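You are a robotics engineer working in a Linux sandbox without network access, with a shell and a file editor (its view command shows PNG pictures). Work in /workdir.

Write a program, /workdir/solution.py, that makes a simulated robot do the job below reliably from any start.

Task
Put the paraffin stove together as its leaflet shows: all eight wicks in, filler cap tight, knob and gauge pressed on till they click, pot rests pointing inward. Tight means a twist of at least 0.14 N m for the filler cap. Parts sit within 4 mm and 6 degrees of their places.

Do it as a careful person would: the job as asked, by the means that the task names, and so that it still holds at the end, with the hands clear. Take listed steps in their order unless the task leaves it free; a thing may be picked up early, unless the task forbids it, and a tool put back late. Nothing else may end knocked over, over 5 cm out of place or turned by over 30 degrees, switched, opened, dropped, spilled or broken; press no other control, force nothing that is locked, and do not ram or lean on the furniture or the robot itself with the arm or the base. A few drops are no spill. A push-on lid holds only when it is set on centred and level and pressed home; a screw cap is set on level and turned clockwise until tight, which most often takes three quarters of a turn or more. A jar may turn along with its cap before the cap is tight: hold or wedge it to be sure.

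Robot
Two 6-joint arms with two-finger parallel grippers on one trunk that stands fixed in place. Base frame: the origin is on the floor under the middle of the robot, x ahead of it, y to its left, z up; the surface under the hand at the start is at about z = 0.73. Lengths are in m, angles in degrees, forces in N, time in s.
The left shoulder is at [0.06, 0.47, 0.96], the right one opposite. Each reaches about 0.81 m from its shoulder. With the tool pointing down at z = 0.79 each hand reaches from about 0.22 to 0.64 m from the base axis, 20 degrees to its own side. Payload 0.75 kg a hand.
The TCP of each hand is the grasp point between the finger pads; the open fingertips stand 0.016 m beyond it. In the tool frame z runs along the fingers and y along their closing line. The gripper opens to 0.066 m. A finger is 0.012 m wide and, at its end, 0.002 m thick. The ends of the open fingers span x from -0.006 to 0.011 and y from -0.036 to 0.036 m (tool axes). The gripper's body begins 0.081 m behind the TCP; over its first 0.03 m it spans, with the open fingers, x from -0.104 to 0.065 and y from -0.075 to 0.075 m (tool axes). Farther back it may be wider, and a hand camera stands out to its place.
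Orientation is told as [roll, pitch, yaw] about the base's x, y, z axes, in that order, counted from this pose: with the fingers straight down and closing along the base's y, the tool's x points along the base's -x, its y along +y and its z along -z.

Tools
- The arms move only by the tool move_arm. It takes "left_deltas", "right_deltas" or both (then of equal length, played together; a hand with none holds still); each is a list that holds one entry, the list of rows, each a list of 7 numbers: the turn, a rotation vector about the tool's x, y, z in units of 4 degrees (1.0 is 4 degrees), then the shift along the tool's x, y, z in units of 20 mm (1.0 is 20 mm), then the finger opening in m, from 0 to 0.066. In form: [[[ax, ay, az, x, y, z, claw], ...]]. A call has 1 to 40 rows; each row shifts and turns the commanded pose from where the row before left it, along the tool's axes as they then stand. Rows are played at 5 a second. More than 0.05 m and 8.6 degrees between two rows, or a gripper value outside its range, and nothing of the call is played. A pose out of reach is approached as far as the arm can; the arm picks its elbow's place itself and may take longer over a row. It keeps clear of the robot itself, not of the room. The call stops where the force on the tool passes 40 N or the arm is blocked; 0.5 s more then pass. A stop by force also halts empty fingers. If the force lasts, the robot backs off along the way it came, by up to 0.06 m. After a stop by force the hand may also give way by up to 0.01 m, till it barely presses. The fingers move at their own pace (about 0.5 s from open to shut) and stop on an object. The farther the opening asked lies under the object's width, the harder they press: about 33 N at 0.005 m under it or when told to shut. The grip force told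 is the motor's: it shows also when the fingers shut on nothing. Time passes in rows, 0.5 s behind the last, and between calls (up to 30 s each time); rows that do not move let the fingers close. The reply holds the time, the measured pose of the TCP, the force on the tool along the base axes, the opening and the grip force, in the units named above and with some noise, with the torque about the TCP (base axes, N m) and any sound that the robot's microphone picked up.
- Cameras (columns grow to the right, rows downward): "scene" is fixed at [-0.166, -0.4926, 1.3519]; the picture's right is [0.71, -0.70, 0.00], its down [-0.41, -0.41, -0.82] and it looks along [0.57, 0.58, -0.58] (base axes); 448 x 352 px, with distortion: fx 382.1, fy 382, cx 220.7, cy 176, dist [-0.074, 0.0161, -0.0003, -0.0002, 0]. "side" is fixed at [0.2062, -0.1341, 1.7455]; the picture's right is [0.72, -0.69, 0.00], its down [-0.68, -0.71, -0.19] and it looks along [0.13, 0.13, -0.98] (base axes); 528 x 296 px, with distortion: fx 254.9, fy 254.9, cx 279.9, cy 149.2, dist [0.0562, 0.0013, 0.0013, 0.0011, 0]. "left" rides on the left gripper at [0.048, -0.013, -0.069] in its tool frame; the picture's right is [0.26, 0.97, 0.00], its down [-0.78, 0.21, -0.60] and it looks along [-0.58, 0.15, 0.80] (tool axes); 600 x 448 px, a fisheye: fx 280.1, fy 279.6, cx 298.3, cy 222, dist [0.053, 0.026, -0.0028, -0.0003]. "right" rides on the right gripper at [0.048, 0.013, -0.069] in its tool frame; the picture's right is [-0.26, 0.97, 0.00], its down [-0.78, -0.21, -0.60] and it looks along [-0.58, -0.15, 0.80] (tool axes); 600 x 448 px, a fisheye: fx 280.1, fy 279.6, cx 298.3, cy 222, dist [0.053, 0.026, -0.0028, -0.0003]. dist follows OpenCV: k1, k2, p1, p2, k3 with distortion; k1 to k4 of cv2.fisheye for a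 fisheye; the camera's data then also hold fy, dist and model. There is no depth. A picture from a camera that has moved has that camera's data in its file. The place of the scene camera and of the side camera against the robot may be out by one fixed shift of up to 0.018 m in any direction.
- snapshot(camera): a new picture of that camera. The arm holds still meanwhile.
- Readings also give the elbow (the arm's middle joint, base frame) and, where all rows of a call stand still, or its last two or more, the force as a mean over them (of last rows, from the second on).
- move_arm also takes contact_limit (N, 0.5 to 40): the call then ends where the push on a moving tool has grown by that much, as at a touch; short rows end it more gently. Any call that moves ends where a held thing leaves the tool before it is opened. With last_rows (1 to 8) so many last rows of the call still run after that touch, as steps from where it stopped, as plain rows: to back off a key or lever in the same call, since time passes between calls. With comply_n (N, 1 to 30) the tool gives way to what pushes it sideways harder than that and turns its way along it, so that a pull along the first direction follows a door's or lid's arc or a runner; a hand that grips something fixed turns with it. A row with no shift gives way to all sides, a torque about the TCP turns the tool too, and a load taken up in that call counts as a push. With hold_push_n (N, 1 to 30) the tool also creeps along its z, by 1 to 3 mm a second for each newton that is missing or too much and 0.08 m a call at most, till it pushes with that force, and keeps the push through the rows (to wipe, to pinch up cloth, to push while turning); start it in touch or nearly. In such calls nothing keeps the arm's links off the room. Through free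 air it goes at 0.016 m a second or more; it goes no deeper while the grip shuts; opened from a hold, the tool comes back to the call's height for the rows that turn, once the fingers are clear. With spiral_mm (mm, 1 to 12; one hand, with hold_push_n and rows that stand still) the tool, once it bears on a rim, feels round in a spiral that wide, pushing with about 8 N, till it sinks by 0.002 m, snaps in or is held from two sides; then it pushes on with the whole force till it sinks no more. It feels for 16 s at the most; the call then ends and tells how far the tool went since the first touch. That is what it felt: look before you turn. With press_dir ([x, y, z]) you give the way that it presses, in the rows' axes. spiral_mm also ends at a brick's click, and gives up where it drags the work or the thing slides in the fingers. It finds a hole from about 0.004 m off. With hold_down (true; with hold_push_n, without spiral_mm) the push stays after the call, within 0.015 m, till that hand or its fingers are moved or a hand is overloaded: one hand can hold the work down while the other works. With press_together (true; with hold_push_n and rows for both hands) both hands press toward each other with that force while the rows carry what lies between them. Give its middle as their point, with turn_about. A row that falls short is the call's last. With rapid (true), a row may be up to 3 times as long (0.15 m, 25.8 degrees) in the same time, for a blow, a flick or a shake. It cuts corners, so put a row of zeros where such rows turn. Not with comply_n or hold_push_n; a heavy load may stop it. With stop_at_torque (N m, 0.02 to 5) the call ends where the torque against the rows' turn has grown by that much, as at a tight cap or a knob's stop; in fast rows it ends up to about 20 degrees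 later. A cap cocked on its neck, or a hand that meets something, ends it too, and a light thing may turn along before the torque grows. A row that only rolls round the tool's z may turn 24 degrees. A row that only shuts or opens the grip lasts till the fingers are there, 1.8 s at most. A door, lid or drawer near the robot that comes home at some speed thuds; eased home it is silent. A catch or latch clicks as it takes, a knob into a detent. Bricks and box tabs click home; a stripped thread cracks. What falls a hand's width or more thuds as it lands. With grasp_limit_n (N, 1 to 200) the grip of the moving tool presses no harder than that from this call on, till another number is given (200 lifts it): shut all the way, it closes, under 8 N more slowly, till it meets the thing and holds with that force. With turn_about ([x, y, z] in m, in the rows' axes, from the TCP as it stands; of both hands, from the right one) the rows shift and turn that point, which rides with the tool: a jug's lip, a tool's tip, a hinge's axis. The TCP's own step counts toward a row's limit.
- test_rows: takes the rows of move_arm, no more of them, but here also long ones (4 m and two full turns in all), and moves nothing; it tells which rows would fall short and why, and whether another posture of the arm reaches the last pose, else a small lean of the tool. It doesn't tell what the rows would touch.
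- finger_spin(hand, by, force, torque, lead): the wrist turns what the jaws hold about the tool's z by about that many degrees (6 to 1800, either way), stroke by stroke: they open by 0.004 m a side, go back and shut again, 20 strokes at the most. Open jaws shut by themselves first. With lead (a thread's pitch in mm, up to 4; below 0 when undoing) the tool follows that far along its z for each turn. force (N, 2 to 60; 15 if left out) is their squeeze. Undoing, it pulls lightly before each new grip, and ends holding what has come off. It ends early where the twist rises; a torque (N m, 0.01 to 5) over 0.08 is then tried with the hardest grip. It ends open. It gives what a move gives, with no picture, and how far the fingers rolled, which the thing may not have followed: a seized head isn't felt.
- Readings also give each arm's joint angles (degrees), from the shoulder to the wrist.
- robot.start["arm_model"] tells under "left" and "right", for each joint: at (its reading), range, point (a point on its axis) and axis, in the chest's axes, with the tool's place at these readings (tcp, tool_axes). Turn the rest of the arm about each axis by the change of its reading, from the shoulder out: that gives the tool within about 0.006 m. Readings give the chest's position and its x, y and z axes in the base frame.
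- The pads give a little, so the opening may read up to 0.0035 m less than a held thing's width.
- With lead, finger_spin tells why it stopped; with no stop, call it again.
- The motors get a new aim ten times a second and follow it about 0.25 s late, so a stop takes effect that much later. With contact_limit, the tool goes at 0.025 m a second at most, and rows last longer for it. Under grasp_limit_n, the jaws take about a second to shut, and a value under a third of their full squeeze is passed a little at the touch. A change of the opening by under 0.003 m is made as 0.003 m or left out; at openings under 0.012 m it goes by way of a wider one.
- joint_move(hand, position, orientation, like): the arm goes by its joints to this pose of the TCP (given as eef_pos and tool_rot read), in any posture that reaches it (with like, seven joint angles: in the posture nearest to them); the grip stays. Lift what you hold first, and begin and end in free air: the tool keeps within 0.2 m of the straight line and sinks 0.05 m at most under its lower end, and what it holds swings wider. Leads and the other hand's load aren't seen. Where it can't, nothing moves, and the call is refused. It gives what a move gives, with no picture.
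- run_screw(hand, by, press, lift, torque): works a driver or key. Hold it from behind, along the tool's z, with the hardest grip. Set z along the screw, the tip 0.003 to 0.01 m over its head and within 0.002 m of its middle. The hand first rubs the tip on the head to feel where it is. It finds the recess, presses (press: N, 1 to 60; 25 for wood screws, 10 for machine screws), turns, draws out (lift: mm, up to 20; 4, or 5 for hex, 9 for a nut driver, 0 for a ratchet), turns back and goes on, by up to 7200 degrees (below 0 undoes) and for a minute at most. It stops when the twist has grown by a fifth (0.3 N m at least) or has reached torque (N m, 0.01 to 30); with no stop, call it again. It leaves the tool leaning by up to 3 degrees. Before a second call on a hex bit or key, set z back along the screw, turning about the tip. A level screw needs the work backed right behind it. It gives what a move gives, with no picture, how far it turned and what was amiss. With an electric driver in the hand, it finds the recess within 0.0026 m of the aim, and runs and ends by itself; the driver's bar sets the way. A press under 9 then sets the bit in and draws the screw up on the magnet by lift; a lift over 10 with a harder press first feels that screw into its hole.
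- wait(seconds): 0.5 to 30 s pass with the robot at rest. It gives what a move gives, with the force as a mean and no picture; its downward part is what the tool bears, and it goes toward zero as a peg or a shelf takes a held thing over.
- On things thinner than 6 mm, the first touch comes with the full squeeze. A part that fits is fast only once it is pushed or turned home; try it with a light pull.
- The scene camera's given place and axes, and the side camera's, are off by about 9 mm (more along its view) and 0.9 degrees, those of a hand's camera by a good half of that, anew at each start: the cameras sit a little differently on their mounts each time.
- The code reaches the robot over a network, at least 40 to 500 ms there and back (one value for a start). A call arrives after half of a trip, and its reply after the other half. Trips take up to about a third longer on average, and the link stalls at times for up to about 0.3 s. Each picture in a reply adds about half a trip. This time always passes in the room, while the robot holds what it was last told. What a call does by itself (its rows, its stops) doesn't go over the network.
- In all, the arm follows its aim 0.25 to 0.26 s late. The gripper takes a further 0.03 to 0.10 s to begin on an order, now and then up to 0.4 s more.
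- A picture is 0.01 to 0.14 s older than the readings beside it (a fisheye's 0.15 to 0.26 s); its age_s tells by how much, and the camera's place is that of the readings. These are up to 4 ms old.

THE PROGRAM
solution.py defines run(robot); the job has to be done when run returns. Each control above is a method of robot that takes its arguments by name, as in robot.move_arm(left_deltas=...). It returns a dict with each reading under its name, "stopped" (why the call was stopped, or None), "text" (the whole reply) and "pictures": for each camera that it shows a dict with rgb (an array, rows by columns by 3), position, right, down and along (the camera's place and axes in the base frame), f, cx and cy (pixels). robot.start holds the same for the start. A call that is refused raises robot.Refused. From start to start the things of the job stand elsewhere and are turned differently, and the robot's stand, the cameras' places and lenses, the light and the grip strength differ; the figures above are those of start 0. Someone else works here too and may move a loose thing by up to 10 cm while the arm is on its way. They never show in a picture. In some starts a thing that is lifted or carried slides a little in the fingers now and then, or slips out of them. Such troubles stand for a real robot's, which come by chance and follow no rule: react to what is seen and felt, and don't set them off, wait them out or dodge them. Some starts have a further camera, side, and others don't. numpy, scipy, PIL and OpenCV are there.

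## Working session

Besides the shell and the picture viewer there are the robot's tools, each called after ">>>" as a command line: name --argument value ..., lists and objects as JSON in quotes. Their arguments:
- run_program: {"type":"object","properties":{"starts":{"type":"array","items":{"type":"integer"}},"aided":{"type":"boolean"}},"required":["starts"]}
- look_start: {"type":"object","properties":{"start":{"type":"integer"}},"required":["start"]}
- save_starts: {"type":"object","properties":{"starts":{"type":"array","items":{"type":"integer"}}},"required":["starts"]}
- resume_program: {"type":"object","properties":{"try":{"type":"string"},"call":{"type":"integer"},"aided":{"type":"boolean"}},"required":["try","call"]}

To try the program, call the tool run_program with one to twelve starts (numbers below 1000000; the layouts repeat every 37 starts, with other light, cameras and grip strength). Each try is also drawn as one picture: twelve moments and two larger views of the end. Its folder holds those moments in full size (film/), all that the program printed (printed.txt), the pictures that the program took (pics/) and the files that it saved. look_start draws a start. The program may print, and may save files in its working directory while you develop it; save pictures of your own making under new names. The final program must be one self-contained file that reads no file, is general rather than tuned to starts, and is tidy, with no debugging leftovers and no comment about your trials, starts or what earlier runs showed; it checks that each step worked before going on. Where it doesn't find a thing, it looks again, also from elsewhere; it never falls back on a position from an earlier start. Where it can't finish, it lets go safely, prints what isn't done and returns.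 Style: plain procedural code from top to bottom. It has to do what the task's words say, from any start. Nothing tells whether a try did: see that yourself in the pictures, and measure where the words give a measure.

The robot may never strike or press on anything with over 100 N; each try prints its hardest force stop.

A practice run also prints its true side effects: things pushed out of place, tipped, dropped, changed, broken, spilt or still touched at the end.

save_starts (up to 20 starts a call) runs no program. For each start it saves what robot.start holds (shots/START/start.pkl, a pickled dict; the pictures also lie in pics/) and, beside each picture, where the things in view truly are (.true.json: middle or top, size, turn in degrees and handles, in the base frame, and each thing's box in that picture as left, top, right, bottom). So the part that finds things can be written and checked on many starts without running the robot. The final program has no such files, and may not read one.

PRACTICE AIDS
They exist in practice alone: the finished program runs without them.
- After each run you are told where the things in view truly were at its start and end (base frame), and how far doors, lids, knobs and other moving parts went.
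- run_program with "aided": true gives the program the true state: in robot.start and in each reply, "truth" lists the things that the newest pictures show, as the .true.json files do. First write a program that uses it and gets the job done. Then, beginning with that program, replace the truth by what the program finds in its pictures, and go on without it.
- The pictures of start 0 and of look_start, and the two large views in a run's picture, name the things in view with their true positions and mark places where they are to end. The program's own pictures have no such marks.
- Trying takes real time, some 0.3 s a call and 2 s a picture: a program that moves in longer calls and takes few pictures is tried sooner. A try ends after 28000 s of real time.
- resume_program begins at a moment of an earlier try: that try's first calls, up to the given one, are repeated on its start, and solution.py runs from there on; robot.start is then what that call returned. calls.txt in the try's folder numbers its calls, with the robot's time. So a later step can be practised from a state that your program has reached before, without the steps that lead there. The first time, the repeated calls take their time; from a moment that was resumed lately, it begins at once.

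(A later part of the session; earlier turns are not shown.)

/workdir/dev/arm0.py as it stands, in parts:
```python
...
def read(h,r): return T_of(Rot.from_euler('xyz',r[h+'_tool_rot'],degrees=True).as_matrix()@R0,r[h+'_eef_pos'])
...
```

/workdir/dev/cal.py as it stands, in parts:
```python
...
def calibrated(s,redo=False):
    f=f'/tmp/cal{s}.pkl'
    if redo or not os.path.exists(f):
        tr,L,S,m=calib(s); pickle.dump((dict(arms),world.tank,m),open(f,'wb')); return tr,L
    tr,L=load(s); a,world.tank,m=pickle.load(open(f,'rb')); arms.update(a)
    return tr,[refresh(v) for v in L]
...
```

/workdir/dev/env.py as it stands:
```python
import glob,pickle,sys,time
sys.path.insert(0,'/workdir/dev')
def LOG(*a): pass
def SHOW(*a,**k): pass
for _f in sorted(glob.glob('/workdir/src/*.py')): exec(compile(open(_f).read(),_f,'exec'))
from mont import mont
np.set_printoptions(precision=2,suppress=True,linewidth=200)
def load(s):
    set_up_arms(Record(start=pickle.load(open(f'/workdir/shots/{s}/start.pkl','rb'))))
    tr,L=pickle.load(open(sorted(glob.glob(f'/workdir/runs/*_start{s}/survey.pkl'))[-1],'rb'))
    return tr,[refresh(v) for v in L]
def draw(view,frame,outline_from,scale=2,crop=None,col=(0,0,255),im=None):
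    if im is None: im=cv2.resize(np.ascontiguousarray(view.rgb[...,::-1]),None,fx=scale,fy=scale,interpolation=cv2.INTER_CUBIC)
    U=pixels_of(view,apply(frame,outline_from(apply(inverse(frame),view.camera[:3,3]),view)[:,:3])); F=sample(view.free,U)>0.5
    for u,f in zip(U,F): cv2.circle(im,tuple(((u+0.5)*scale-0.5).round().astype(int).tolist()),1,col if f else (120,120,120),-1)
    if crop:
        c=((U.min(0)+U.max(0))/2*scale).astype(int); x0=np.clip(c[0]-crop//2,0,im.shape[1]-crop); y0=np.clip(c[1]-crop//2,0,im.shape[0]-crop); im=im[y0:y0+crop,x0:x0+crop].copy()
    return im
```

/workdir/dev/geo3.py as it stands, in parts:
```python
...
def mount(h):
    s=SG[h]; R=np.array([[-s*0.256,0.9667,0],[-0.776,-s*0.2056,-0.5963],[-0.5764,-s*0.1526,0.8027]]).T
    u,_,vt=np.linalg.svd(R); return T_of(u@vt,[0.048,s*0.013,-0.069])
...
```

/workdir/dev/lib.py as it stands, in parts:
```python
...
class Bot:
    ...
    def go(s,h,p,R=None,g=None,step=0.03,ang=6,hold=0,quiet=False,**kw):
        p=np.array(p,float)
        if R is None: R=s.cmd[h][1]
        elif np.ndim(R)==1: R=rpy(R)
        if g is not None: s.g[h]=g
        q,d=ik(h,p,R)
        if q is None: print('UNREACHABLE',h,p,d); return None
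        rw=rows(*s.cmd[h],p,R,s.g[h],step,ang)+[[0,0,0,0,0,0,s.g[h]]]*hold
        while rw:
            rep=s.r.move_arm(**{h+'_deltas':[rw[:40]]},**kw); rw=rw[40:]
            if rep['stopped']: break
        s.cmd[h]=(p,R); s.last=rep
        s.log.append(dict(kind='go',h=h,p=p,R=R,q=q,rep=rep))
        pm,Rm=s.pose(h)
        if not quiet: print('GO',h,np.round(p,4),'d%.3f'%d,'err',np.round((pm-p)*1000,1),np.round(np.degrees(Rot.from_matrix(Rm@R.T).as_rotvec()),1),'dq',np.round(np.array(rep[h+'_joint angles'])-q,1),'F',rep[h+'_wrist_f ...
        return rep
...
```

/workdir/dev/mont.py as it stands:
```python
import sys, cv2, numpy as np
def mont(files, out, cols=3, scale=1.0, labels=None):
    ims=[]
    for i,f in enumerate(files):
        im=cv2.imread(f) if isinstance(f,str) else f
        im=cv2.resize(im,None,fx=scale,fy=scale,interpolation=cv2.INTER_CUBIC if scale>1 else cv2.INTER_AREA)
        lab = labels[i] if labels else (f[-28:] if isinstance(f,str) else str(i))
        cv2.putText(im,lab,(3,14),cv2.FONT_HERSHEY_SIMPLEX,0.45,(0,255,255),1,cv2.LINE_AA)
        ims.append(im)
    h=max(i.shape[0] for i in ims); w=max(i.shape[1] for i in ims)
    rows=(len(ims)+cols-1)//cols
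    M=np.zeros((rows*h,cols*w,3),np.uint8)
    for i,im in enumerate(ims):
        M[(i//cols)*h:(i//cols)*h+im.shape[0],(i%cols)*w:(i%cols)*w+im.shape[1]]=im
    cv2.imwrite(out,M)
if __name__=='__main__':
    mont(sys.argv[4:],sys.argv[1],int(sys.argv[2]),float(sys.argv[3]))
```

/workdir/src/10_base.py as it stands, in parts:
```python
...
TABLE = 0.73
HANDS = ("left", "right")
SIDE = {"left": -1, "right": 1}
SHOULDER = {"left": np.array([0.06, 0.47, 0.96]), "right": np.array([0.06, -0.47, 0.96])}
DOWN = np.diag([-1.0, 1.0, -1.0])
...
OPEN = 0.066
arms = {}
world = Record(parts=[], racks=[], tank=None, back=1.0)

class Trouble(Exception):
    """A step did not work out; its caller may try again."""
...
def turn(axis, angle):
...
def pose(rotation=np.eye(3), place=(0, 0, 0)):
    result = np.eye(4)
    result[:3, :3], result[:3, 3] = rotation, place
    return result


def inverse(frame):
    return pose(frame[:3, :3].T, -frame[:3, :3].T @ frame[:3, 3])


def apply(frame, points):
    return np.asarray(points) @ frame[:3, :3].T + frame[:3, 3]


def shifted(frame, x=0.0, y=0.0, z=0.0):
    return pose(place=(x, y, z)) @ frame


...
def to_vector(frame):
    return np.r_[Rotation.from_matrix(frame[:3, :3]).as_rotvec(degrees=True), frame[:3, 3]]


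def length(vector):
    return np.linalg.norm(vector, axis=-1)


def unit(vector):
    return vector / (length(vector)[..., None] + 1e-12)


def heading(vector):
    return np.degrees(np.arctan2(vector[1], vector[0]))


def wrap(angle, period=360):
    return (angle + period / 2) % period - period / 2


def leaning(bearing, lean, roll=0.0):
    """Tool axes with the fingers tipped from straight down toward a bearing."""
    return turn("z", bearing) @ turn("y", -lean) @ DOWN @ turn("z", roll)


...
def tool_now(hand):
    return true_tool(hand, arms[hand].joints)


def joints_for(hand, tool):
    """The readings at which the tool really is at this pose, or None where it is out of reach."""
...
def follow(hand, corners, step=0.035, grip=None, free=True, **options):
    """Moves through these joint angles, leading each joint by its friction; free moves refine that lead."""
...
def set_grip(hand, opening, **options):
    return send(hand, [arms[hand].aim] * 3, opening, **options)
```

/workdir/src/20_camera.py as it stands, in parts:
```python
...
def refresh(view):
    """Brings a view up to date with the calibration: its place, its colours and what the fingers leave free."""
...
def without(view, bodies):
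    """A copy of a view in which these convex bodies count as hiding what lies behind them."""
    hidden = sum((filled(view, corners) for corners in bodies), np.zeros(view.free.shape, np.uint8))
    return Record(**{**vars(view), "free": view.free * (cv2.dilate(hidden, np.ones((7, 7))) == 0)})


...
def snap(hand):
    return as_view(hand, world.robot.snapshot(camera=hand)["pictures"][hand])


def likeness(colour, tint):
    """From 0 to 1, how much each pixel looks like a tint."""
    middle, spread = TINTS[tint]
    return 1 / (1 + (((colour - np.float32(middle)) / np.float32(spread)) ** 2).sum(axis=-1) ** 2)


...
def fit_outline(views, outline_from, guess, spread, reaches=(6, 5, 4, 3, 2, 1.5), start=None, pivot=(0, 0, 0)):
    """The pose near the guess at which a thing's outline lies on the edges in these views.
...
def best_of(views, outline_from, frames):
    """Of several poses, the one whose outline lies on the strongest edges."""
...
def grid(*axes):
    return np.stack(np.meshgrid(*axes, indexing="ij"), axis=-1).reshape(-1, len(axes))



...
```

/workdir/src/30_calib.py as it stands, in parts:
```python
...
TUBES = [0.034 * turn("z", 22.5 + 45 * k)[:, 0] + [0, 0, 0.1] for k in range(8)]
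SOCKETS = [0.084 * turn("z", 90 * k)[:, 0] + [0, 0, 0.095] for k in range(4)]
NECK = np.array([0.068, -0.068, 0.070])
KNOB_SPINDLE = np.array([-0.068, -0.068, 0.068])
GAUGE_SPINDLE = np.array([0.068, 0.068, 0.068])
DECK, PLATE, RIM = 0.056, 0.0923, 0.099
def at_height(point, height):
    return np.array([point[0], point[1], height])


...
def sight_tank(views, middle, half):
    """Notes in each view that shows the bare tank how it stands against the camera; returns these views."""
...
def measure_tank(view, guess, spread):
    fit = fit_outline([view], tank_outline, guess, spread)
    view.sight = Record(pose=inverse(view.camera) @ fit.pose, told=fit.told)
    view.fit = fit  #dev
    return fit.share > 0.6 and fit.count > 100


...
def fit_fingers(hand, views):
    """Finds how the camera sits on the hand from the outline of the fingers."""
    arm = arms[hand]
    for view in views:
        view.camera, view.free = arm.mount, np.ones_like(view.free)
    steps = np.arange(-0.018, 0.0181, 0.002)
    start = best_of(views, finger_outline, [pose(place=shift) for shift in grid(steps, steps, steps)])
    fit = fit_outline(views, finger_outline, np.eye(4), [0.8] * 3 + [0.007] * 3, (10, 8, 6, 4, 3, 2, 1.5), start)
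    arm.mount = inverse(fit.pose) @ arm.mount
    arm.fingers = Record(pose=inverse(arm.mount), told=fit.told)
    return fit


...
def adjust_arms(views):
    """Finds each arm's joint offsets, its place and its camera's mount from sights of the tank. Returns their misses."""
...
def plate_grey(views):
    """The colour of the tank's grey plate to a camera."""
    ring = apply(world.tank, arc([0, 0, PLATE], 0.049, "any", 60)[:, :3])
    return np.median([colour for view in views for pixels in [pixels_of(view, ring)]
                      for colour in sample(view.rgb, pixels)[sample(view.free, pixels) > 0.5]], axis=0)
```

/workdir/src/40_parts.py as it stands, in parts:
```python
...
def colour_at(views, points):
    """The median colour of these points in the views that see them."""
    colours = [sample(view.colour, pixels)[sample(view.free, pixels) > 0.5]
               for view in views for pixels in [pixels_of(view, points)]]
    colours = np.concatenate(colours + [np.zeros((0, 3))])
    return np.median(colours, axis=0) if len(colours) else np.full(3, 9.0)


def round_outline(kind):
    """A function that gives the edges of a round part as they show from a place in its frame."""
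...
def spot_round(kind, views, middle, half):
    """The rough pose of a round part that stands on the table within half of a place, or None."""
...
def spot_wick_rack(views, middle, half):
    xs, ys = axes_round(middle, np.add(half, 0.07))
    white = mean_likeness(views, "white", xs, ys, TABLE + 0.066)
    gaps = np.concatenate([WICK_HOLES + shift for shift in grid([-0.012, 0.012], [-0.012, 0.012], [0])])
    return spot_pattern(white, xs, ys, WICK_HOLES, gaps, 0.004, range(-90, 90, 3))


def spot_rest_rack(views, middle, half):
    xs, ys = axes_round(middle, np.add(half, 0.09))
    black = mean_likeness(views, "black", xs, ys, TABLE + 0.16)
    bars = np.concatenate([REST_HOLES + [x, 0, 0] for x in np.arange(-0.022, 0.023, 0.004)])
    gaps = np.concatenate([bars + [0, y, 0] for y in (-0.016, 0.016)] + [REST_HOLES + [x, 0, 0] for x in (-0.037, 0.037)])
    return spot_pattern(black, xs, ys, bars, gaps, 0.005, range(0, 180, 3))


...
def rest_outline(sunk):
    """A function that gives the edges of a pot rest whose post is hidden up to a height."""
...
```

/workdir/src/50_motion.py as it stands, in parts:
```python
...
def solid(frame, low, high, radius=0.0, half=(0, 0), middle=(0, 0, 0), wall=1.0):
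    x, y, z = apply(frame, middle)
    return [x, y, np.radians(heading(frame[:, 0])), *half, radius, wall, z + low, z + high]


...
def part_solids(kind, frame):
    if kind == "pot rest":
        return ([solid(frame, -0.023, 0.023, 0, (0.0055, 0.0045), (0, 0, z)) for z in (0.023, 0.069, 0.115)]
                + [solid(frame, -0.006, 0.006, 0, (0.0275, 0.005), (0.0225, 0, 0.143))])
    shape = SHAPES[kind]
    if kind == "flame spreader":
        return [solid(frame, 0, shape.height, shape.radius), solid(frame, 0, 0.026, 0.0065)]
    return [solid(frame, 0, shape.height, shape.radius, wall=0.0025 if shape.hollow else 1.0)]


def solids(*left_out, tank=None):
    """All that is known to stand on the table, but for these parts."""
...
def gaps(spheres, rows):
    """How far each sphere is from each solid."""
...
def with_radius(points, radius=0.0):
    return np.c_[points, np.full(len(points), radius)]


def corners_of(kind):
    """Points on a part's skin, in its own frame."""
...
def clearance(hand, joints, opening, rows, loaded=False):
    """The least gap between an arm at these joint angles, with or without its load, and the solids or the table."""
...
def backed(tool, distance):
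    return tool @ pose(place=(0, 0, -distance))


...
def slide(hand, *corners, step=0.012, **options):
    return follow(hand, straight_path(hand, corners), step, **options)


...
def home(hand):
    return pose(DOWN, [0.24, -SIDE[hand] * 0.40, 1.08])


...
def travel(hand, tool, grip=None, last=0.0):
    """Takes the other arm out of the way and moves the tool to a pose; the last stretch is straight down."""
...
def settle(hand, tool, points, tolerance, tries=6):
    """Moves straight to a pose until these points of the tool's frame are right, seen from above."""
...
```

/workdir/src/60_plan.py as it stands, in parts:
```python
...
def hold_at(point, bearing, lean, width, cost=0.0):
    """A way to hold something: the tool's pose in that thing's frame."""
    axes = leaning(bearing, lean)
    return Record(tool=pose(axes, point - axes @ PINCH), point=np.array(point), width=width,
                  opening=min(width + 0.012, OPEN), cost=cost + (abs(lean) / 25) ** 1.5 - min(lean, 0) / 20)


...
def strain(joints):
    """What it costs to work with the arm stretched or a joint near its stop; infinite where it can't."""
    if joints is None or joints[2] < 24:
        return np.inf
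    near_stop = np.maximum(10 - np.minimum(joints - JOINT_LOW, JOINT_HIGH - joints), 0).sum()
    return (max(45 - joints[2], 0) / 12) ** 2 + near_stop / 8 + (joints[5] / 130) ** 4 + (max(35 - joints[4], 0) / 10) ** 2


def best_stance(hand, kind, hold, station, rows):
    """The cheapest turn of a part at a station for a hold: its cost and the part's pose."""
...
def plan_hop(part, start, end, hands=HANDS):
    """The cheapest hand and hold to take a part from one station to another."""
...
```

```bash
cd /workdir && cat > src/45_survey.py <<'EOF'


# ---------------------------------------------------------------- looking round

SURVEY = [(0.52, 0.30, 12), (0.42, 0.30, 0), (0.29, 0.28, 0), (0.29, 0.04, 0), (0.39, 0.05, 8), (0.46, 0.08, 20)]
WORKSPACE = ([0.47, 0.0], [0.26, 0.42])


def survey_poses(hand):
    return [pose(leaning(0, lean), [x, -SIDE[hand] * y, 1.02]) for x, y, lean in SURVEY]


def viewing_pose(hand, point, distance, roll, swing, lean):
    """A reachable pose, well above the table, with a point in the free part of the picture; or None."""
    bearing = heading(point - SHOULDER[hand])
    for share, farther, more in grid([1, 0.6, 0.2], [0, 0.04, 0.09, 0.14], range(0, 60 - lean, 3)):
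        axes = turn("z", bearing + share * swing) @ turn("y", -lean - more) @ turn("z", -share * swing) @ DOWN @ turn("z", roll)
        tool = pose(axes, point - axes @ ((distance + farther) * np.array([-0.2, 0, 0.98]) + arms[hand].mount[:3, 3]))
        joints = joints_for(hand, tool)
        if joints is not None and joints[2] > 32 and tool[2, 3] > 0.95 and tool[0, 3] < 0.56:
            return tool
    return None


def glance(hand, tool):
    """Takes a picture from a pose high above everything."""
    follow(hand, [joints_for(hand, tool)], grip=OPEN)
    return snap(hand)


def learn_camera(hand):
    """Finds a camera's place on its hand, and its rough colours, from the fingers against the wall."""
    arm = arms[hand]
    for lean in (50, 60, 40):
        views = [glance(hand, pose(leaning(0, lean), [0.42, -SIDE[hand] * 0.25, 1.08]))]
        set_grip(hand, 0.04)
        views.append(snap(hand))
        arm.grey = 0.6 * np.median(views[0].rgb[views[0].free > 0], axis=0)
        if fit_fingers(hand, [refresh(view) for view in views]):
            return
    raise Trouble("the %s camera does not make out its fingers" % hand)


def calibrate():
    """Looks over the table and round the tank with each hand, and fits the arms to what was seen. Returns the views."""
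    views, sights = [], []
    follow("right", [joints_for("right", home("right"))])
    for hand in HANDS:
        learn_camera(hand)
        views += [glance(hand, tool) for tool in survey_poses(hand)]
        sights += sight_tank([view for view in views if view.hand == hand], [0.52, 0.05], 0.24)
        if not sights:
            raise Trouble("the tank is not in sight")
        middle = at_height(np.median([(view.camera @ view.sight.pose)[:3, 3] for view in sights], axis=0), TABLE + 0.1)
        tools = [viewing_pose(hand, middle, 0.24, *way) for way in ((-120, 0, 6), (-50, 60, 20), (0, 0, 30), (50, -60, 20), (120, 0, 6))]
        close = [glance(hand, tool) for tool in tools if tool is not None]
        views, sights = views + close, sights + sight_tank(close, middle, 0.08)
        follow(hand, [joints_for(hand, home(hand))])
    adjust_arms(sights)
    for hand in HANDS:
        arms[hand].grey = plate_grey([refresh(view) for view in sights if view.hand == hand])
    sights = [view for view in views if measure_tank(refresh(view), world.tank, [1, 1, 1, 0.003, 0.003, 0.003])]
    misses = adjust_arms(sights)
    LOG("calibration", misses.round(1), *[(arm.offset, arm.shift * 1000) for arm in arms.values()])  #dev
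    if min(sum(view.hand == hand and miss < 5 for view, miss in zip(sights, misses)) for hand in HANDS) < 5:
        raise Trouble("the views of the tank disagree")
    return [refresh(view) for view in views]


def new_part(kind, frame, hole):
    world.parts.append(Record(kind=kind, pose=frame, hole=hole, held=False, fitted=False))


def find_parts(views):
    """Notes where each part and the two racks stand."""
    world.parts = []
    for kind in SHAPES:
        if kind != "wick":
            frame = spot_round(kind, views, *WORKSPACE)
            if frame is None:
                raise Trouble("the %s is not in sight" % kind)
            new_part(kind, frame, None)
    (wicks, wick_rack), (rests, rest_rack) = spot_wick_rack(views, *WORKSPACE), spot_rest_rack(views, *WORKSPACE)
    if min(wicks, rests) < 0.2:
        raise Trouble("a rack is not in sight")
    ways = [rest_rack @ pose(turn("z", yaw)) @ pose(place=(-0.031, 0, 0)) for yaw in (0, 180)]
    rest_rack = max(ways, key=lambda rack: sum(
        likeness(colour_at(views, apply(rack, hole + [[0.003, 0, 0.06], [0.004, 0, 0.08]])), "soot") for hole in REST_HOLES))
    for hole in WICK_HOLES:
        frame = wick_rack @ pose(place=hole)
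        new_part("wick", frame, Record(pose=frame, depth=0.02, rise=0.062, on_tank=False))
    for hole in REST_HOLES:
        frame = rest_rack @ pose(place=hole)
        new_part("pot rest", frame @ pose(turn("y", 3.3)), Record(pose=frame, depth=0.03, rise=0.032, on_tank=False))
    world.racks = [solid(wick_rack, 0, 0.026, 0, (0.036, 0.072)), solid(rest_rack, 0, 0.014, 0, (0.05, 0.082), (0.027, 0, 0)),
                   solid(rest_rack, 0, 0.044, 0, (0.009, 0.072))]
    skin = np.concatenate([apply(part.pose, corners_of(part.kind)) for part in world.parts])
    world.low, world.high = skin[:, :2].min(axis=0), skin[:, :2].max(axis=0)
    world.back = max(world.high[0] + 0.025, world.tank[0, 3] + 0.16)
EOF
python - <<'EOF'
s=open('src/30_calib.py').read()
s=s.replace('''    """Finds how the camera sits on the hand from the outline of the fingers."""
    arm = arms[hand]
    for view in views:
        view.camera, view.free = arm.mount, np.ones_like(view.free)''','''    """Finds how the camera sits on the hand from the outline of the fingers; tells whether that worked."""
    arm = arms[hand]
    for view in views:
        view.camera, view.free = arm.mount, np.ones_like(view.free)''')
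s=s.replace('''    arm.mount = inverse(fit.pose) @ arm.mount
    arm.fingers = Record(pose=inverse(arm.mount), told=fit.told)
    return fit
''','''    if fit.share > 0.6:
        arm.mount = inverse(fit.pose) @ arm.mount
        arm.fingers = Record(pose=inverse(arm.mount), told=fit.told)
    return fit.share > 0.6
''')
open('src/30_calib.py','w').write(s)
EOF
cat > src/70_carry.py <<'EOF'


# ---------------------------------------------------------------- measuring parts and the tank

def outline_for(part, sunk=0.0):
    if part.kind == "pot rest":
        return rest_outline(sunk)

    def outline_from(eye, view):
        outline = round_outline(part.kind)(eye, view)
        return outline[outline[:, 2] >= sunk]

    return outline_from


def body_of(part, view):
    frame = view.tool @ arms[view.hand].held if part.held else part.pose
    corners = corners_of(part.kind)
    ends = corners[(corners[:, 2] < 0.001) | (corners[:, 2] > corners[:, 2].max() - 0.011)]
    if part.kind == "pot rest":
        return [apply(frame, ends[ends[:, 0] < 0.006]), apply(frame, ends[ends[:, 2] > 0.1])]
    return [apply(frame, ends)]


def move_tank(frame):
    """Notes a new pose of the tank, and with it of all that sits on it."""
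    change = frame @ inverse(world.tank)
    for part in world.parts:
        if part.hole and part.hole.on_tank and not part.held:
            part.pose = change @ part.pose
    for seat in world.seats:
        seat.pose = change @ seat.pose
    world.tank = frame


def check_tank(view, spread=(0.01, 0.01, 1.5, 0.003, 0.003, 0.0003)):
    """Refines the tank's pose from a view; tells whether it was seen about where it should be."""
    hiding = [part for part in world.parts if (part.held and arms[view.hand].load is part)
              or (not part.held and part.hole and part.hole.on_tank)]
    view = without(view, [body for part in hiding for body in body_of(part, view)])
    fit = fit_outline([view], tank_outline, world.tank, spread)
    LOG("   tank %.2f/%d" % (fit.share, fit.count), to_vector(inverse(world.tank) @ fit.pose)[2:] * [1, 1e3, 1e3, 1e3])  #dev
    SHOW(view, fit.pose, tank_outline, "tank")  #dev
    if fit.share < 0.5 or fit.count < 25:
        return False
    move_tank(pose(turn("z", heading(fit.pose[:, 0])), at_height(fit.pose[:, 3], TABLE)))
    return True


def check_part(part, view):
    """Refines a standing part's pose from a view; tells whether it was seen about where it should be."""
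    sunk = part.hole.depth + 0.003 if part.hole else 0.0
    tilt = 1.5 if part.kind in ("wick", "pot rest") else 0.01
    spread = [tilt, tilt, 3 if part.kind == "pot rest" else 0.01, 0.003, 0.003, 0.0004]
    outline_from = outline_for(part, sunk)
    steps = np.arange(-0.008, 0.0081, 0.001)
    start = best_of([view], outline_from, [shifted(part.pose, x, y) for x, y in grid(steps, steps)])
    fit = fit_outline([view], outline_from, part.pose, spread, (4, 3, 2, 1.5), start, (0, 0, sunk))
    LOG("   %s %.2f/%d" % (part.kind, fit.share, fit.count), to_vector(inverse(part.pose) @ fit.pose) * [1, 1, 1, 1e3, 1e3, 1e3])  #dev
    SHOW(view, fit.pose, outline_from, "part")  #dev
    if fit.share < 0.45 or fit.count < 10:
        return False
    part.pose = fit.pose
    return True


def check_load(hand, view):
    """Refines how the load sits in the fingers from a view."""
    arm = arms[hand]
    part, guess = arm.load, view.tool @ arm.held
    spread = [3, 3, 2 if part.kind == "pot rest" else 0.01, 0.001, 0.001, 0.001]
    fit = fit_outline([view], outline_for(part), guess, spread, (8, 6, 4, 3, 2, 1.5), pivot=apply(inverse(arm.held), PINCH))
    LOG("   load %.2f/%d" % (fit.share, fit.count), to_vector(inverse(guess) @ fit.pose) * [1, 1, 1, 1e3, 1e3, 1e3])  #dev
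    SHOW(view, fit.pose, outline_for(part), "load")  #dev
    if fit.share < 0.45 or fit.count < 10:
        return False
    arm.held = inverse(view.tool) @ fit.pose
    return True


# ---------------------------------------------------------------- picking up and setting down

def station_of(part):
    return Record(pose=part.pose, depth=part.hole.depth, rise=part.hole.rise) if part.hole else Record(pose=part.pose, depth=0, rise=0.01)


def spun_like(kind, frame, other):
    """A round part's pose turned about its own axis to face like another pose."""
    return frame if kind == "pot rest" else frame @ pose(turn("z", heading((inverse(frame) @ other)[:, 0])))


def pick(part, hand, hold):
    arm = arms[hand]
    stance = best_stance(hand, part.kind, hold, station_of(part), solids(part))[1]
    travel(hand, backed(stance @ hold.tool, 0.045), hold.opening)
    if not check_part(part, snap(hand)):
        raise Trouble("the %s is not where it was" % part.kind)
    part.pose = spun_like(part.kind, part.pose, stance)
    tool = part.pose @ hold.tool
    slide(hand, backed(tool, 0.035), backed(tool, 0.02), step=0.008)
    settle(hand, backed(tool, 0.02), [PINCH], 0.002)
    slide(hand, tool, step=0.008, free=False)
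    LOG("   at grasp", to_vector(inverse(tool) @ tool_now(hand)) * [1, 1, 1, 1e3, 1e3, 1e3])  #dev
    held = inverse(tool_now(hand)) @ part.pose
    reply = set_grip(hand, 0)
    LOG("   width %.4f force %.1f" % (arm.width, reply[hand + "_grip_force"]))  #dev
    part.held, arm.load = True, part
    arm.held = shifted(held, y=-apply(held, hold.point)[1])
    slide(hand, shifted(tool_now(hand), z=station_of(part).rise + 0.015), step=0.01)
    LOG("   lifted, width %.4f" % arm.width)  #dev
    check_load(hand, snap(hand))  #dev


def lower(hand, tool, step=0.004):
    """Moves slowly down to a pose and tells by how much the tool stays above it."""
    reply = slide(hand, tool, step=step, free=False)
    LOG("   lowered", (tool_now(hand) - tool)[:3, 3] * 1000, arms[hand].force, "w %.4f" % arms[hand].width, SOUND(reply))  #dev
    return tool_now(hand)[2, 3] - tool[2, 3]


def offer(hand, hold, station):
    """Brings the load right over a station's mouth; returns the tool's pose for the load at its seat."""
    arm = arms[hand]
    part = arm.load
    hold = Record(**{**vars(hold), "tool": inverse(arm.held)})
    stance = best_stance(hand, part.kind, hold, station, solids())[1]
    if stance is None:
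        raise Trouble("the %s can't be set down as it is held" % part.kind)
    tool = stance @ hold.tool
    travel(hand, shifted(tool, z=station.rise + 0.015), last=0.015)
    if station.rise > station.depth + 0.02:
        slide(hand, shifted(tool, z=station.rise + 0.005))
    view = snap(hand)
    check_load(hand, view)
    if station.on_tank:
        check_tank(view)
    tool = spun_like(part.kind, station.pose, stance) @ inverse(arm.held)
    slide(hand, shifted(tool, z=station.rise + 0.01), shifted(tool, z=station.depth + 0.004), step=0.006)
    settle(hand, shifted(tool, z=station.depth + 0.004), [arm.held[:3, 3]], 0.0007 if station.depth else 0.003)
    return tool


def let_go(hand, hold, station):
    arm = arms[hand]
    part = arm.load
    set_grip(hand, hold.opening)
    part.pose = spun_like(part.kind, station.pose, tool_now(hand) @ arm.held)
    part.hole, part.held, arm.load = station if station.depth else None, False, None
    slide(hand, backed(tool_now(hand), 0.045), step=0.01)


def put(hand, hold, station):
    part = arms[hand].load
    tool = offer(hand, hold, station)
    if station.depth > 0.012:
        lower(hand, shifted(tool, z=station.depth - 0.007))
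    lower(hand, shifted(tool, z=-0.002))
    let_go(hand, hold, station)
    check_part(part, snap(hand))


def carry(part, station):
    hop = plan_hop(part, station_of(part), station)
    if hop.cost == np.inf:
        raise Trouble("no hand can take the %s to its place" % part.kind)
    LOG("carry", part.kind, hop.hand, "cost %.1f" % hop.cost, hop.hold.point, "lean %.0f" % np.degrees(np.arcsin(hop.hold.tool[0, 2])))  #dev
    pick(part, hop.hand, hop.hold)
    put(hop.hand, hop.hold, station)
EOF
cat > src/80_tank.py <<'EOF'


# ---------------------------------------------------------------- bringing the tank within reach of both hands

def tank_gaps(centres, spheres):
    """How far these spheres would be from the tank's side with its middle at each of these places."""
    body = [solid(pose(world.tank[:3, :3]), -1, 2, 0.045, (0.057, 0.057))]
    return gaps(spheres - np.pad(centres[..., None, :], [(0, 0)] * centres.ndim + [(0, 2)]), body)[..., 0]


def awkwardness(centres):
    """What it costs in reach to work with the tank's middle at these places."""
    left, right = (length(centres - SHOULDER[hand][:2]) for hand in HANDS)
    neck = np.minimum(*(length(centres + world.tank[:2, :3] @ NECK - SHOULDER[hand][:2]) for hand in HANDS))
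    beyond = np.maximum([left - 0.54, right - 0.58], 0)
    return (0.3 * beyond + np.array([[16], [8]]) * beyond ** 2).sum(axis=0) + 10 * np.maximum(neck - 0.565, 0)


def along(corners):
    """Places along paths that are given by their corners."""
    shares = np.linspace(0, 1, 9)[1:, None]
    return np.concatenate([corners[:, k, None] + shares * (corners[:, k + 1, None] - corners[:, k, None]) for k in (0, 1)], axis=1)


def loose_parts():
    return [part for part in world.parts if part.hole is None]


def footprints(parts):
    return np.array([[*part.pose[:3, 3], SHAPES[part.kind].radius] for part in parts]).reshape(-1, 4)


def plan_haul():
    """The corners of the best way for the tank: perhaps a leg to the side, then one toward the robot."""
    start, yaw = world.tank[:2, 3], heading(world.tank[:, 0])
    side, near = (np.array([turn("z", bearing + wrap(yaw - bearing, 90) + off)[:2, 0] for off in offs])
                  for bearing, offs in ((90, (-20, 0, 20)), (180, range(-24, 25, 4))))
    firsts = np.concatenate([[[0, 0]]] + [side * distance for distance in (-0.1, -0.06, 0.04, 0.07, 0.1, 0.13)])
    seconds = np.concatenate([[[0, 0]]] + [near * distance for distance in np.arange(0.03, 0.26, 0.01)])
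    legs = np.array([[[0, 0], first, second] for first in firsts for second in seconds])
    corners = start + np.cumsum(legs, axis=1)
    costs = awkwardness(corners[:, 2]) + (0.05 * length(legs) + [0, 0.05, 0.01] * (length(legs) > 0)).sum(axis=1)
    costs[(corners[:, 2, 0] < min(world.low[0] + 0.09, start[0])) | (corners[:, :, 1].max(axis=1) > world.high[1] - 0.1)] = np.inf
    border = np.concatenate([np.linspace(a, b, 9) for a, b in (([-1, -1], [-1, 1]), ([-1, 1], [1, 1]), ([1, 1], [1, -1]), ([1, -1], [-1, -1]))])
    fixed = with_radius(np.concatenate([apply(pose(turn("z", np.degrees(rack[2])), [*rack[:2], TABLE]), with_radius(border * rack[3:5]))
                                        for rack in world.racks[:2]]))
    wanted = np.minimum(tank_gaps(start, fixed) - 0.003, 0.014)
    best = (costs[0], corners[0])
    for batch in np.array_split(np.argsort(costs), 40):
        if costs[batch[0]] < best[0]:
            places = along(corners[batch])
            total = costs[batch] + 0.015 * (tank_gaps(places, footprints(loose_parts())).min(axis=1) < 0.015).sum(axis=1)
            total[(tank_gaps(places, fixed) < wanted).any(axis=(1, 2))] = np.inf
            best = min(best, (total.min(), corners[batch[total.argmin()]]), key=lambda each: each[0])
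    return best[1]


def free_spots(part, tank_places):
    """Stations on the table for a round part, clear of all else, with how much room each has."""
    radius = SHAPES[part.kind].radius
    spots = with_radius(grid(np.arange(world.low[0] + radius, world.back - radius - 0.05, 0.01),
                             np.arange(world.low[1] + radius, world.high[1] - radius, 0.01), [TABLE + 0.01]), radius)
    rows = solids(part)
    rows[:, 6:8] = 1.0, TABLE
    room = np.minimum(gaps(spots, rows).min(axis=1), tank_gaps(tank_places, spots).min(axis=0))
    return spots[room > 0.018, :2], room[room > 0.018]


def park(part, tank_places):
    """Sets a part aside, out of the tank's way."""
    spots, room = free_spots(part, tank_places)
    reach = np.minimum(length(spots - SHOULDER["left"][:2]), length(spots - SHOULDER["right"][:2]) + 0.06)
    costs = 3 * np.maximum(reach - 0.5, 0) + 0.3 * length(spots - part.pose[:2, 3]) + 5 * np.maximum(0.04 - room, 0)
    for spot in spots[np.argsort(costs)[:60:3]]:
        station = Record(pose=pose(place=(*spot, TABLE)), depth=0, rise=0.01, on_tank=False)
        if plan_hop(part, station_of(part), station).cost < np.inf:
            return carry(part, station)
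    raise Trouble("there is no room to set the %s aside" % part.kind)


def plan_pull(shift):
    """The hand and the hold on one of the tank's sockets to slide it by a shift."""
    best = Record(cost=np.inf)
    for socket in SOCKETS:
        ahead = unit(world.tank[:2, :3] @ socket) @ unit(shift)
        for hand, bearing, lean in [(hand, bearing, lean) for hand in HANDS for bearing in (0, 180) for lean in range(0, 66, 8)]:
            hold = hold_at(socket - [0, 0, 0.011], heading(socket) + bearing, lean, 0.017, 3.0 * (ahead < 0))
            cost = hold.cost if abs(ahead) > 0.8 else np.inf
            for share, back in ((0, 0), (0, 0.045), (0.5, 0), (1, 0), (1, 0.045)):
                if cost < best.cost:
                    tank = shifted(world.tank, *share * shift)
                    joints = joints_for(hand, backed(tank @ hold.tool, back))
                    cost += strain(joints) / 3
                    if cost < best.cost and clearance(hand, joints, hold.opening, solids(tank=tank)) < 0.002:
                        cost = np.inf
            if cost < best.cost:
                best = Record(cost=cost, hand=hand, hold=hold)
    if best.cost == np.inf:
        raise Trouble("no hand can get hold of the tank")
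    return best.hand, best.hold


def pull_tank(goal):
    hand, hold = plan_pull(goal - world.tank[:2, 3])
    LOG("pull", hand, world.tank[:2, 3], goal, hold.point, "lean %.0f" % np.degrees(np.arccos(-hold.tool[2, 2])))  #dev
    travel(hand, backed(world.tank @ hold.tool, 0.045), hold.opening)
    if not check_tank(snap(hand)):
        raise Trouble("the tank is not where it was")
    tool = world.tank @ hold.tool
    slide(hand, backed(tool, 0.035), backed(tool, 0.02), step=0.008)
    settle(hand, backed(tool, 0.02), [PINCH], 0.002)
    slide(hand, tool, step=0.008, free=False)
    set_grip(hand, 0)
    LOG("   width %.4f" % arms[hand].width)  #dev
    held = inverse(tool_now(hand)) @ world.tank
    end = shifted(tool, *goal - world.tank[:2, 3])
    reply = slide(hand, end, step=0.008, free=False)
    LOG("   pulled", to_vector(inverse(end) @ tool_now(hand))[:3], (tool_now(hand) - end)[:3, 3] * 1000, arms[hand].force, arms[hand].width, reply["stopped"])  #dev
    slide(hand, tool_now(hand), free=False)
    tank = tool_now(hand) @ held
    move_tank(pose(turn("z", heading(tank[:, 0])), at_height(tank[:, 3], TABLE)))
    set_grip(hand, hold.opening)
    slide(hand, backed(tool_now(hand), 0.045), step=0.01)
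    if not check_tank(snap(hand), (0.01, 0.01, 5, 0.006, 0.006, 0.0003)):
        raise Trouble("the tank is not where it was slid to")


def bring_tank():
    corners = plan_haul()
    LOG("haul", corners.ravel())  #dev
    places = along(corners[None])[0]
    for part in loose_parts():
        if tank_gaps(places, footprints([part])).min() < 0.015:
            park(part, places)
    for start, goal in zip(corners, corners[1:]):
        if length(goal - start) > 0:
            pull_tank(goal)
EOF
cat > src/90_job.py <<'EOF'


# ---------------------------------------------------------------- the job

def lay_out_seats():
    """The stations on the tank, in the leaflet's order."""
    def seat(kind, place, height, mouth, clear, yaw=0.0):
        frame = world.tank @ pose(turn("z", yaw), at_height(place, height))
        return Record(kind=kind, pose=frame, depth=mouth - height, rise=clear - height, on_tank=True)

    middle = (0, 0)
    world.seats = ([seat("cap", NECK, 0.062, NECK[2], NECK[2]), seat("gauge", GAUGE_SPINDLE, 0.06, 0.068, 0.068),
                    seat("knob", KNOB_SPINDLE, 0.06, 0.068, 0.068)]
                   + [seat("wick", tube, 0.06, tube[2], 0.12) for tube in TUBES]
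                   + [seat("inner sleeve", middle, PLATE, 0.1, 0.12), seat("outer sleeve", middle, PLATE, 0.1, 0.167),
                      seat("heat shield", middle, PLATE, RIM, 0.167), seat("flame spreader", middle, 0.157, 0.1663, 0.181)]
                   + [seat("pot rest", socket, 0.06, socket[2], socket[2], heading(-socket)) for socket in SOCKETS])
EOF
sed -i 's/world = Record(parts=\[\], racks=\[\], tank=None, back=1.0)/world = Record(parts=[], racks=[], seats=[], tank=None, back=1.0)/' src/10_base.py
sed -i 's/^def SHOW(\*a,\*\*k): pass/def SHOW(*a,**k): pass\ndef SOUND(r): return ""/' dev/env.py
cat > dev/t1.py <<'EOF'
exec(open('/workdir/dev/cal.py').read())
for s in map(int,sys.argv[1:]):
    tr,L=calibrated(s); find_parts([v for v in L if v.tag!='fing']); lay_out_seats()
    pickle.dump((dict(arms),{k:v for k,v in vars(world).items() if k!='robot'}),open(f'/tmp/world{s}.pkl','wb'))
EOF
python dev/t1.py 0 1 2 3 4 5 & python dev/t1.py 6 7 8 9 10 11; wait
cat > dev/t2.py <<'EOF'
exec(open('/workdir/dev/env.py').read())
def carry(part,station):
    t0=time.time(); hop=plan_hop(part,station_of(part),station)
    if hop.cost<np.inf: print('  %s:%s%.1f/%d(%.1fs)'%(part.kind[:5],hop.hand[0],hop.cost,np.degrees(np.arccos(-hop.hold.tool[2,2])),time.time()-t0),end='')
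    else: print('  %s:NONE(%.1fs)'%(part.kind[:5],time.time()-t0),end='')
    part.pose=station.pose.copy(); part.hole=station if station.depth else None
def pull_tank(goal):
    try: hand,hold=plan_pull(goal-world.tank[:2,3]); print('  pull',hand,np.degrees(np.arccos(-hold.tool[2,2])).round(),end='')
    except Trouble as e: print(e,end='')
    move_tank(shifted(world.tank,*goal-world.tank[:2,3]))
for s in map(int,sys.argv[1:]):
    a,w=pickle.load(open(f'/tmp/world{s}.pkl','rb')); arms.update(a); vars(world).update(w)
    t0=time.time(); c=plan_haul(); print(s,c.ravel(),'%.1fs'%(time.time()-t0),end='')
    try: bring_tank()
    except Trouble as e: print(e)
    print()
    for seat in world.seats[:15]:
        part=[p for p in world.parts if p.kind==seat.kind and not (p.hole and p.hole.on_tank)][0]; carry(part,seat)
    print()
EOF
python dev/t2.py 0 1 2 3 4 5 > /tmp/a.txt & python dev/t2.py 6 7 8 9 10 11 > /tmp/b.txt; wait; cat /tmp/a.txt /tmp/b.txt
```

```text
0 [ 0.55 -0.05  0.55 -0.05  0.35  0.  ] 0.0s  cap:l0.3/10(0.0s)  knob:l0.0/0(0.0s)  outer:l0.0/0(0.0s)  pull right 0.0
  cap:l0.4/10(0.0s)  gauge:r0.0/0(0.0s)  knob:l0.1/0(0.0s)  wick:r0.0/0(0.0s)  wick:r0.3/10(0.0s)  wick:r0.3/10(0.0s)  wick:r0.3/10(0.0s)  wick:r0.3/10(0.0s)  wick:r0.0/0(0.0s)  wick:r0.0/0(0.0s)  wick:r0.1/0(0.0s)  inner:l0.0/0(0.0s)  outer:NONE(0.2s)  heat :l0.0/0(0.0s)  flame:l0.1/0(0.0s)
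1 [0.6  0.03 0.6  0.03 0.38 0.03] 0.0s  cap:r0.0/0(0.0s)  knob:r0.0/0(0.0s)  flame:l0.0/0(0.0s)  pull right 24.0
  cap:r0.0/0(0.0s)  gauge:r1.0/10(0.0s)  knob:r1.3/10(0.0s)  wick:r0.3/10(0.0s)  wick:r0.9/19(0.0s)  wick:r0.9/19(0.0s)  wick:r0.8/19(0.0s)  wick:r0.8/19(0.0s)  wick:r0.3/10(0.0s)  wick:r0.2/0(0.0s)  wick:r0.2/0(0.0s)  inner:l0.0/0(0.0s)  outer:NONE(0.2s)  heat :l1.0/19(0.0s)  flame:l0.0/0(0.0s)
2 [0.56 0.06 0.56 0.06 0.39 0.03] 0.0s  cap:l0.2/0(0.0s)  gauge:l0.0/0(0.0s)  pull left 8.0
  cap:l0.3/0(0.0s)  gauge:l0.0/0(0.0s)  knob:r6.2/50(0.0s)  wick:r0.9/19(0.0s)  wick:r0.4/10(0.0s)  wick:r0.3/10(0.1s)  wick:r0.3/10(0.0s)  wick:r0.3/10(0.0s)  wick:r0.8/19(0.0s)  wick:r0.8/19(0.0s)  wick:r1.4/19(0.1s)  inner:l0.0/0(0.0s)  outer:NONE(0.2s)  heat :l0.0/0(0.0s)  flame:l0.1/0(0.0s)
3 [0.53 0.02 0.53 0.02 0.43 0.07] 0.1s  cap:l0.0/0(0.0s)  gauge:l0.0/0(0.0s)  flame:r2.5/19(0.1s)  pull left 8.0
  cap:l1.4/10(0.1s)  gauge:l0.0/0(0.0s)  knob:l4.3/29(0.1s)  wick:r1.8/29(0.0s)  wick:r1.4/19(0.0s)  wick:l0.7/19(0.0s)  wick:l0.3/10(0.0s)  wick:r1.0/19(0.0s)  wick:l1.3/29(0.0s)  wick:l0.7/19(0.0s)  wick:l0.3/10(0.0s)  inner:l0.0/0(0.0s)  outer:NONE(0.2s)  heat :l0.0/0(0.0s)  flame:r2.7/29(0.1s)
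4 [ 0.49 -0.02  0.49 -0.02  0.36  0.03] 0.0s  cap:r0.0/0(0.0s)  inner:l0.0/0(0.0s)  flame:l0.0/0(0.0s)  pull right 0.0
  cap:r0.0/0(0.0s)  gauge:r0.1/0(0.0s)  knob:l0.2/0(0.0s)  wick:r0.3/10(0.0s)  wick:r0.3/10(0.0s)  wick:r1.0/19(0.0s)  wick:r1.0/19(0.0s)  wick:r0.5/10(0.0s)  wick:r0.3/10(0.0s)  wick:r0.0/0(0.0s)  wick:r0.1/0(0.0s)  inner:l0.0/0(0.0s)  outer:NONE(0.2s)  heat :l0.0/0(0.0s)  flame:l0.0/0(0.0s)
5 [0.56 0.06 0.56 0.06 0.34 0.1 ] 0.1s  cap:l0.0/0(0.0s)  gauge:l0.3/10(0.0s)  knob:l0.5/0(0.0s)  inner:l0.0/0(0.0s)  outer:l0.0/0(0.0s)  pull left 8.0
  cap:l0.1/0(0.0s)  gauge:l0.3/10(0.0s)  knob:l0.5/0(0.0s)  wick:r1.8/29(0.1s)  wick:r0.8/19(0.0s)  wick:l0.7/19(0.0s)  wick:l0.3/10(0.0s)  wick:r0.8/19(0.0s)  wick:r0.9/19(0.0s)  wick:l1.4/29(0.1s)  wick:l0.7/19(0.0s)  inner:l0.0/0(0.0s)  outer:NONE(0.3s)  heat :l0.0/0(0.0s)  flame:l0.2/0(0.0s)
6 [0.51 0.13 0.51 0.13 0.36 0.11] 0.0s  knob:l0.3/0(0.0s)there is no room to set the flame spreader aside

  cap:l1.5/19(0.1s)  gauge:NONE(0.0s)  knob:l0.3/0(0.0s)  wick:l1.5/29(0.0s)  wick:l0.8/19(0.0s)  wick:l0.7/19(0.0s)  wick:l0.3/10(0.0s)  wick:l2.8/40(0.1s)  wick:l1.4/29(0.1s)  wick:l0.7/19(0.0s)  wick:l0.3/10(0.0s)  inner:l0.2/0(0.0s)  outer:NONE(0.2s)  heat :l0.0/0(0.0s)  flame:l0.6/0(0.0s)
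7 [ 0.53 -0.    0.53 -0.    0.39  0.02] 0.0s  knob:l0.0/0(0.0s)  pull left 16.0
  cap:l0.9/10(0.0s)  gauge:r0.2/0(0.0s)  knob:l0.0/0(0.0s)  wick:r0.3/10(0.0s)  wick:r0.5/10(0.0s)  wick:r0.9/19(0.0s)  wick:r0.9/19(0.0s)  wick:r0.9/19(0.0s)  wick:r0.3/10(0.0s)  wick:r0.3/10(0.0s)  wick:r0.1/0(0.0s)  inner:l0.2/0(0.0s)  outer:NONE(0.2s)  heat :l0.0/0(0.0s)  flame:l0.7/0(0.0s)
8 [0.53 0.03 0.53 0.03 0.4  0.04] 0.0s  cap:l0.0/0(0.0s)  gauge:r1.1/19(0.1s)  pull left 8.0
  cap:l0.0/0(0.0s)  gauge:r1.1/19(0.1s)  knob:l0.0/0(0.0s)  wick:r0.3/10(0.0s)  wick:r0.9/19(0.0s)  wick:r1.2/19(0.0s)  wick:l0.7/19(0.0s)  wick:r1.2/19(0.0s)  wick:r0.9/19(0.0s)  wick:r0.3/10(0.0s)  wick:r0.3/10(0.0s)  inner:l0.0/0(0.0s)  outer:NONE(0.2s)  heat :l0.0/0(0.0s)  flame:l0.1/0(0.0s)
9 [ 0.59 -0.1   0.59 -0.    0.39  0.  ] 0.0s  knob:r0.0/0(0.0s)there is no room to set the outer sleeve aside

  cap:r1.8/29(0.1s)  gauge:NONE(0.1s)  knob:r2.3/19(0.1s)  wick:r1.2/19(0.0s)  wick:r1.7/29(0.0s)  wick:r2.9/40(0.1s)  wick:r1.8/29(0.0s)  wick:r1.7/29(0.1s)  wick:r0.8/19(0.0s)  wick:r0.8/19(0.0s)  wick:r0.7/19(0.0s)  inner:r2.7/40(0.1s)  outer:NONE(0.1s)  heat :NONE(0.0s)  flame:r2.6/29(0.1s)
10 [0.58 0.05 0.58 0.05 0.39 0.02] 0.0s  cap:l0.0/0(0.0s)  gauge:r0.0/0(0.0s)  knob:r0.8/10(0.0s)  pull left 8.0
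  cap:l0.0/0(0.0s)  gauge:r0.0/0(0.0s)  knob:r2.3/19(0.1s)  wick:r0.3/10(0.0s)  wick:r0.5/10(0.0s)  wick:r0.8/19(0.0s)  wick:r0.9/19(0.0s)  wick:r0.9/19(0.0s)  wick:r0.3/10(0.0s)  wick:r0.3/10(0.0s)  wick:r0.2/0(0.0s)  inner:l0.1/0(0.0s)  outer:NONE(0.2s)  heat :l0.0/0(0.0s)  flame:l0.4/0(0.0s)
11 [0.57 0.05 0.55 0.09 0.38 0.08] 0.1s  cap:l0.0/0(0.0s)  knob:r0.3/10(0.0s)  outer:l0.0/0(0.0s)  flame:l0.0/0(0.0s)  pull left 16.0  pull left 0.0
  cap:l0.0/0(0.0s)  gauge:r1.1/19(0.0s)  knob:l0.9/19(0.1s)  wick:r0.8/19(0.0s)  wick:r1.6/29(0.1s)  wick:l1.0/19(0.0s)  wick:l0.7/19(0.0s)  wick:r1.6/29(0.1s)  wick:r1.0/19(0.0s)  wick:r0.7/19(0.0s)  wick:l0.7/19(0.0s)  inner:l0.0/0(0.0s)  outer:NONE(0.3s)  heat :l0.0/0(0.0s)  flame:l0.0/0(0.0s)
```

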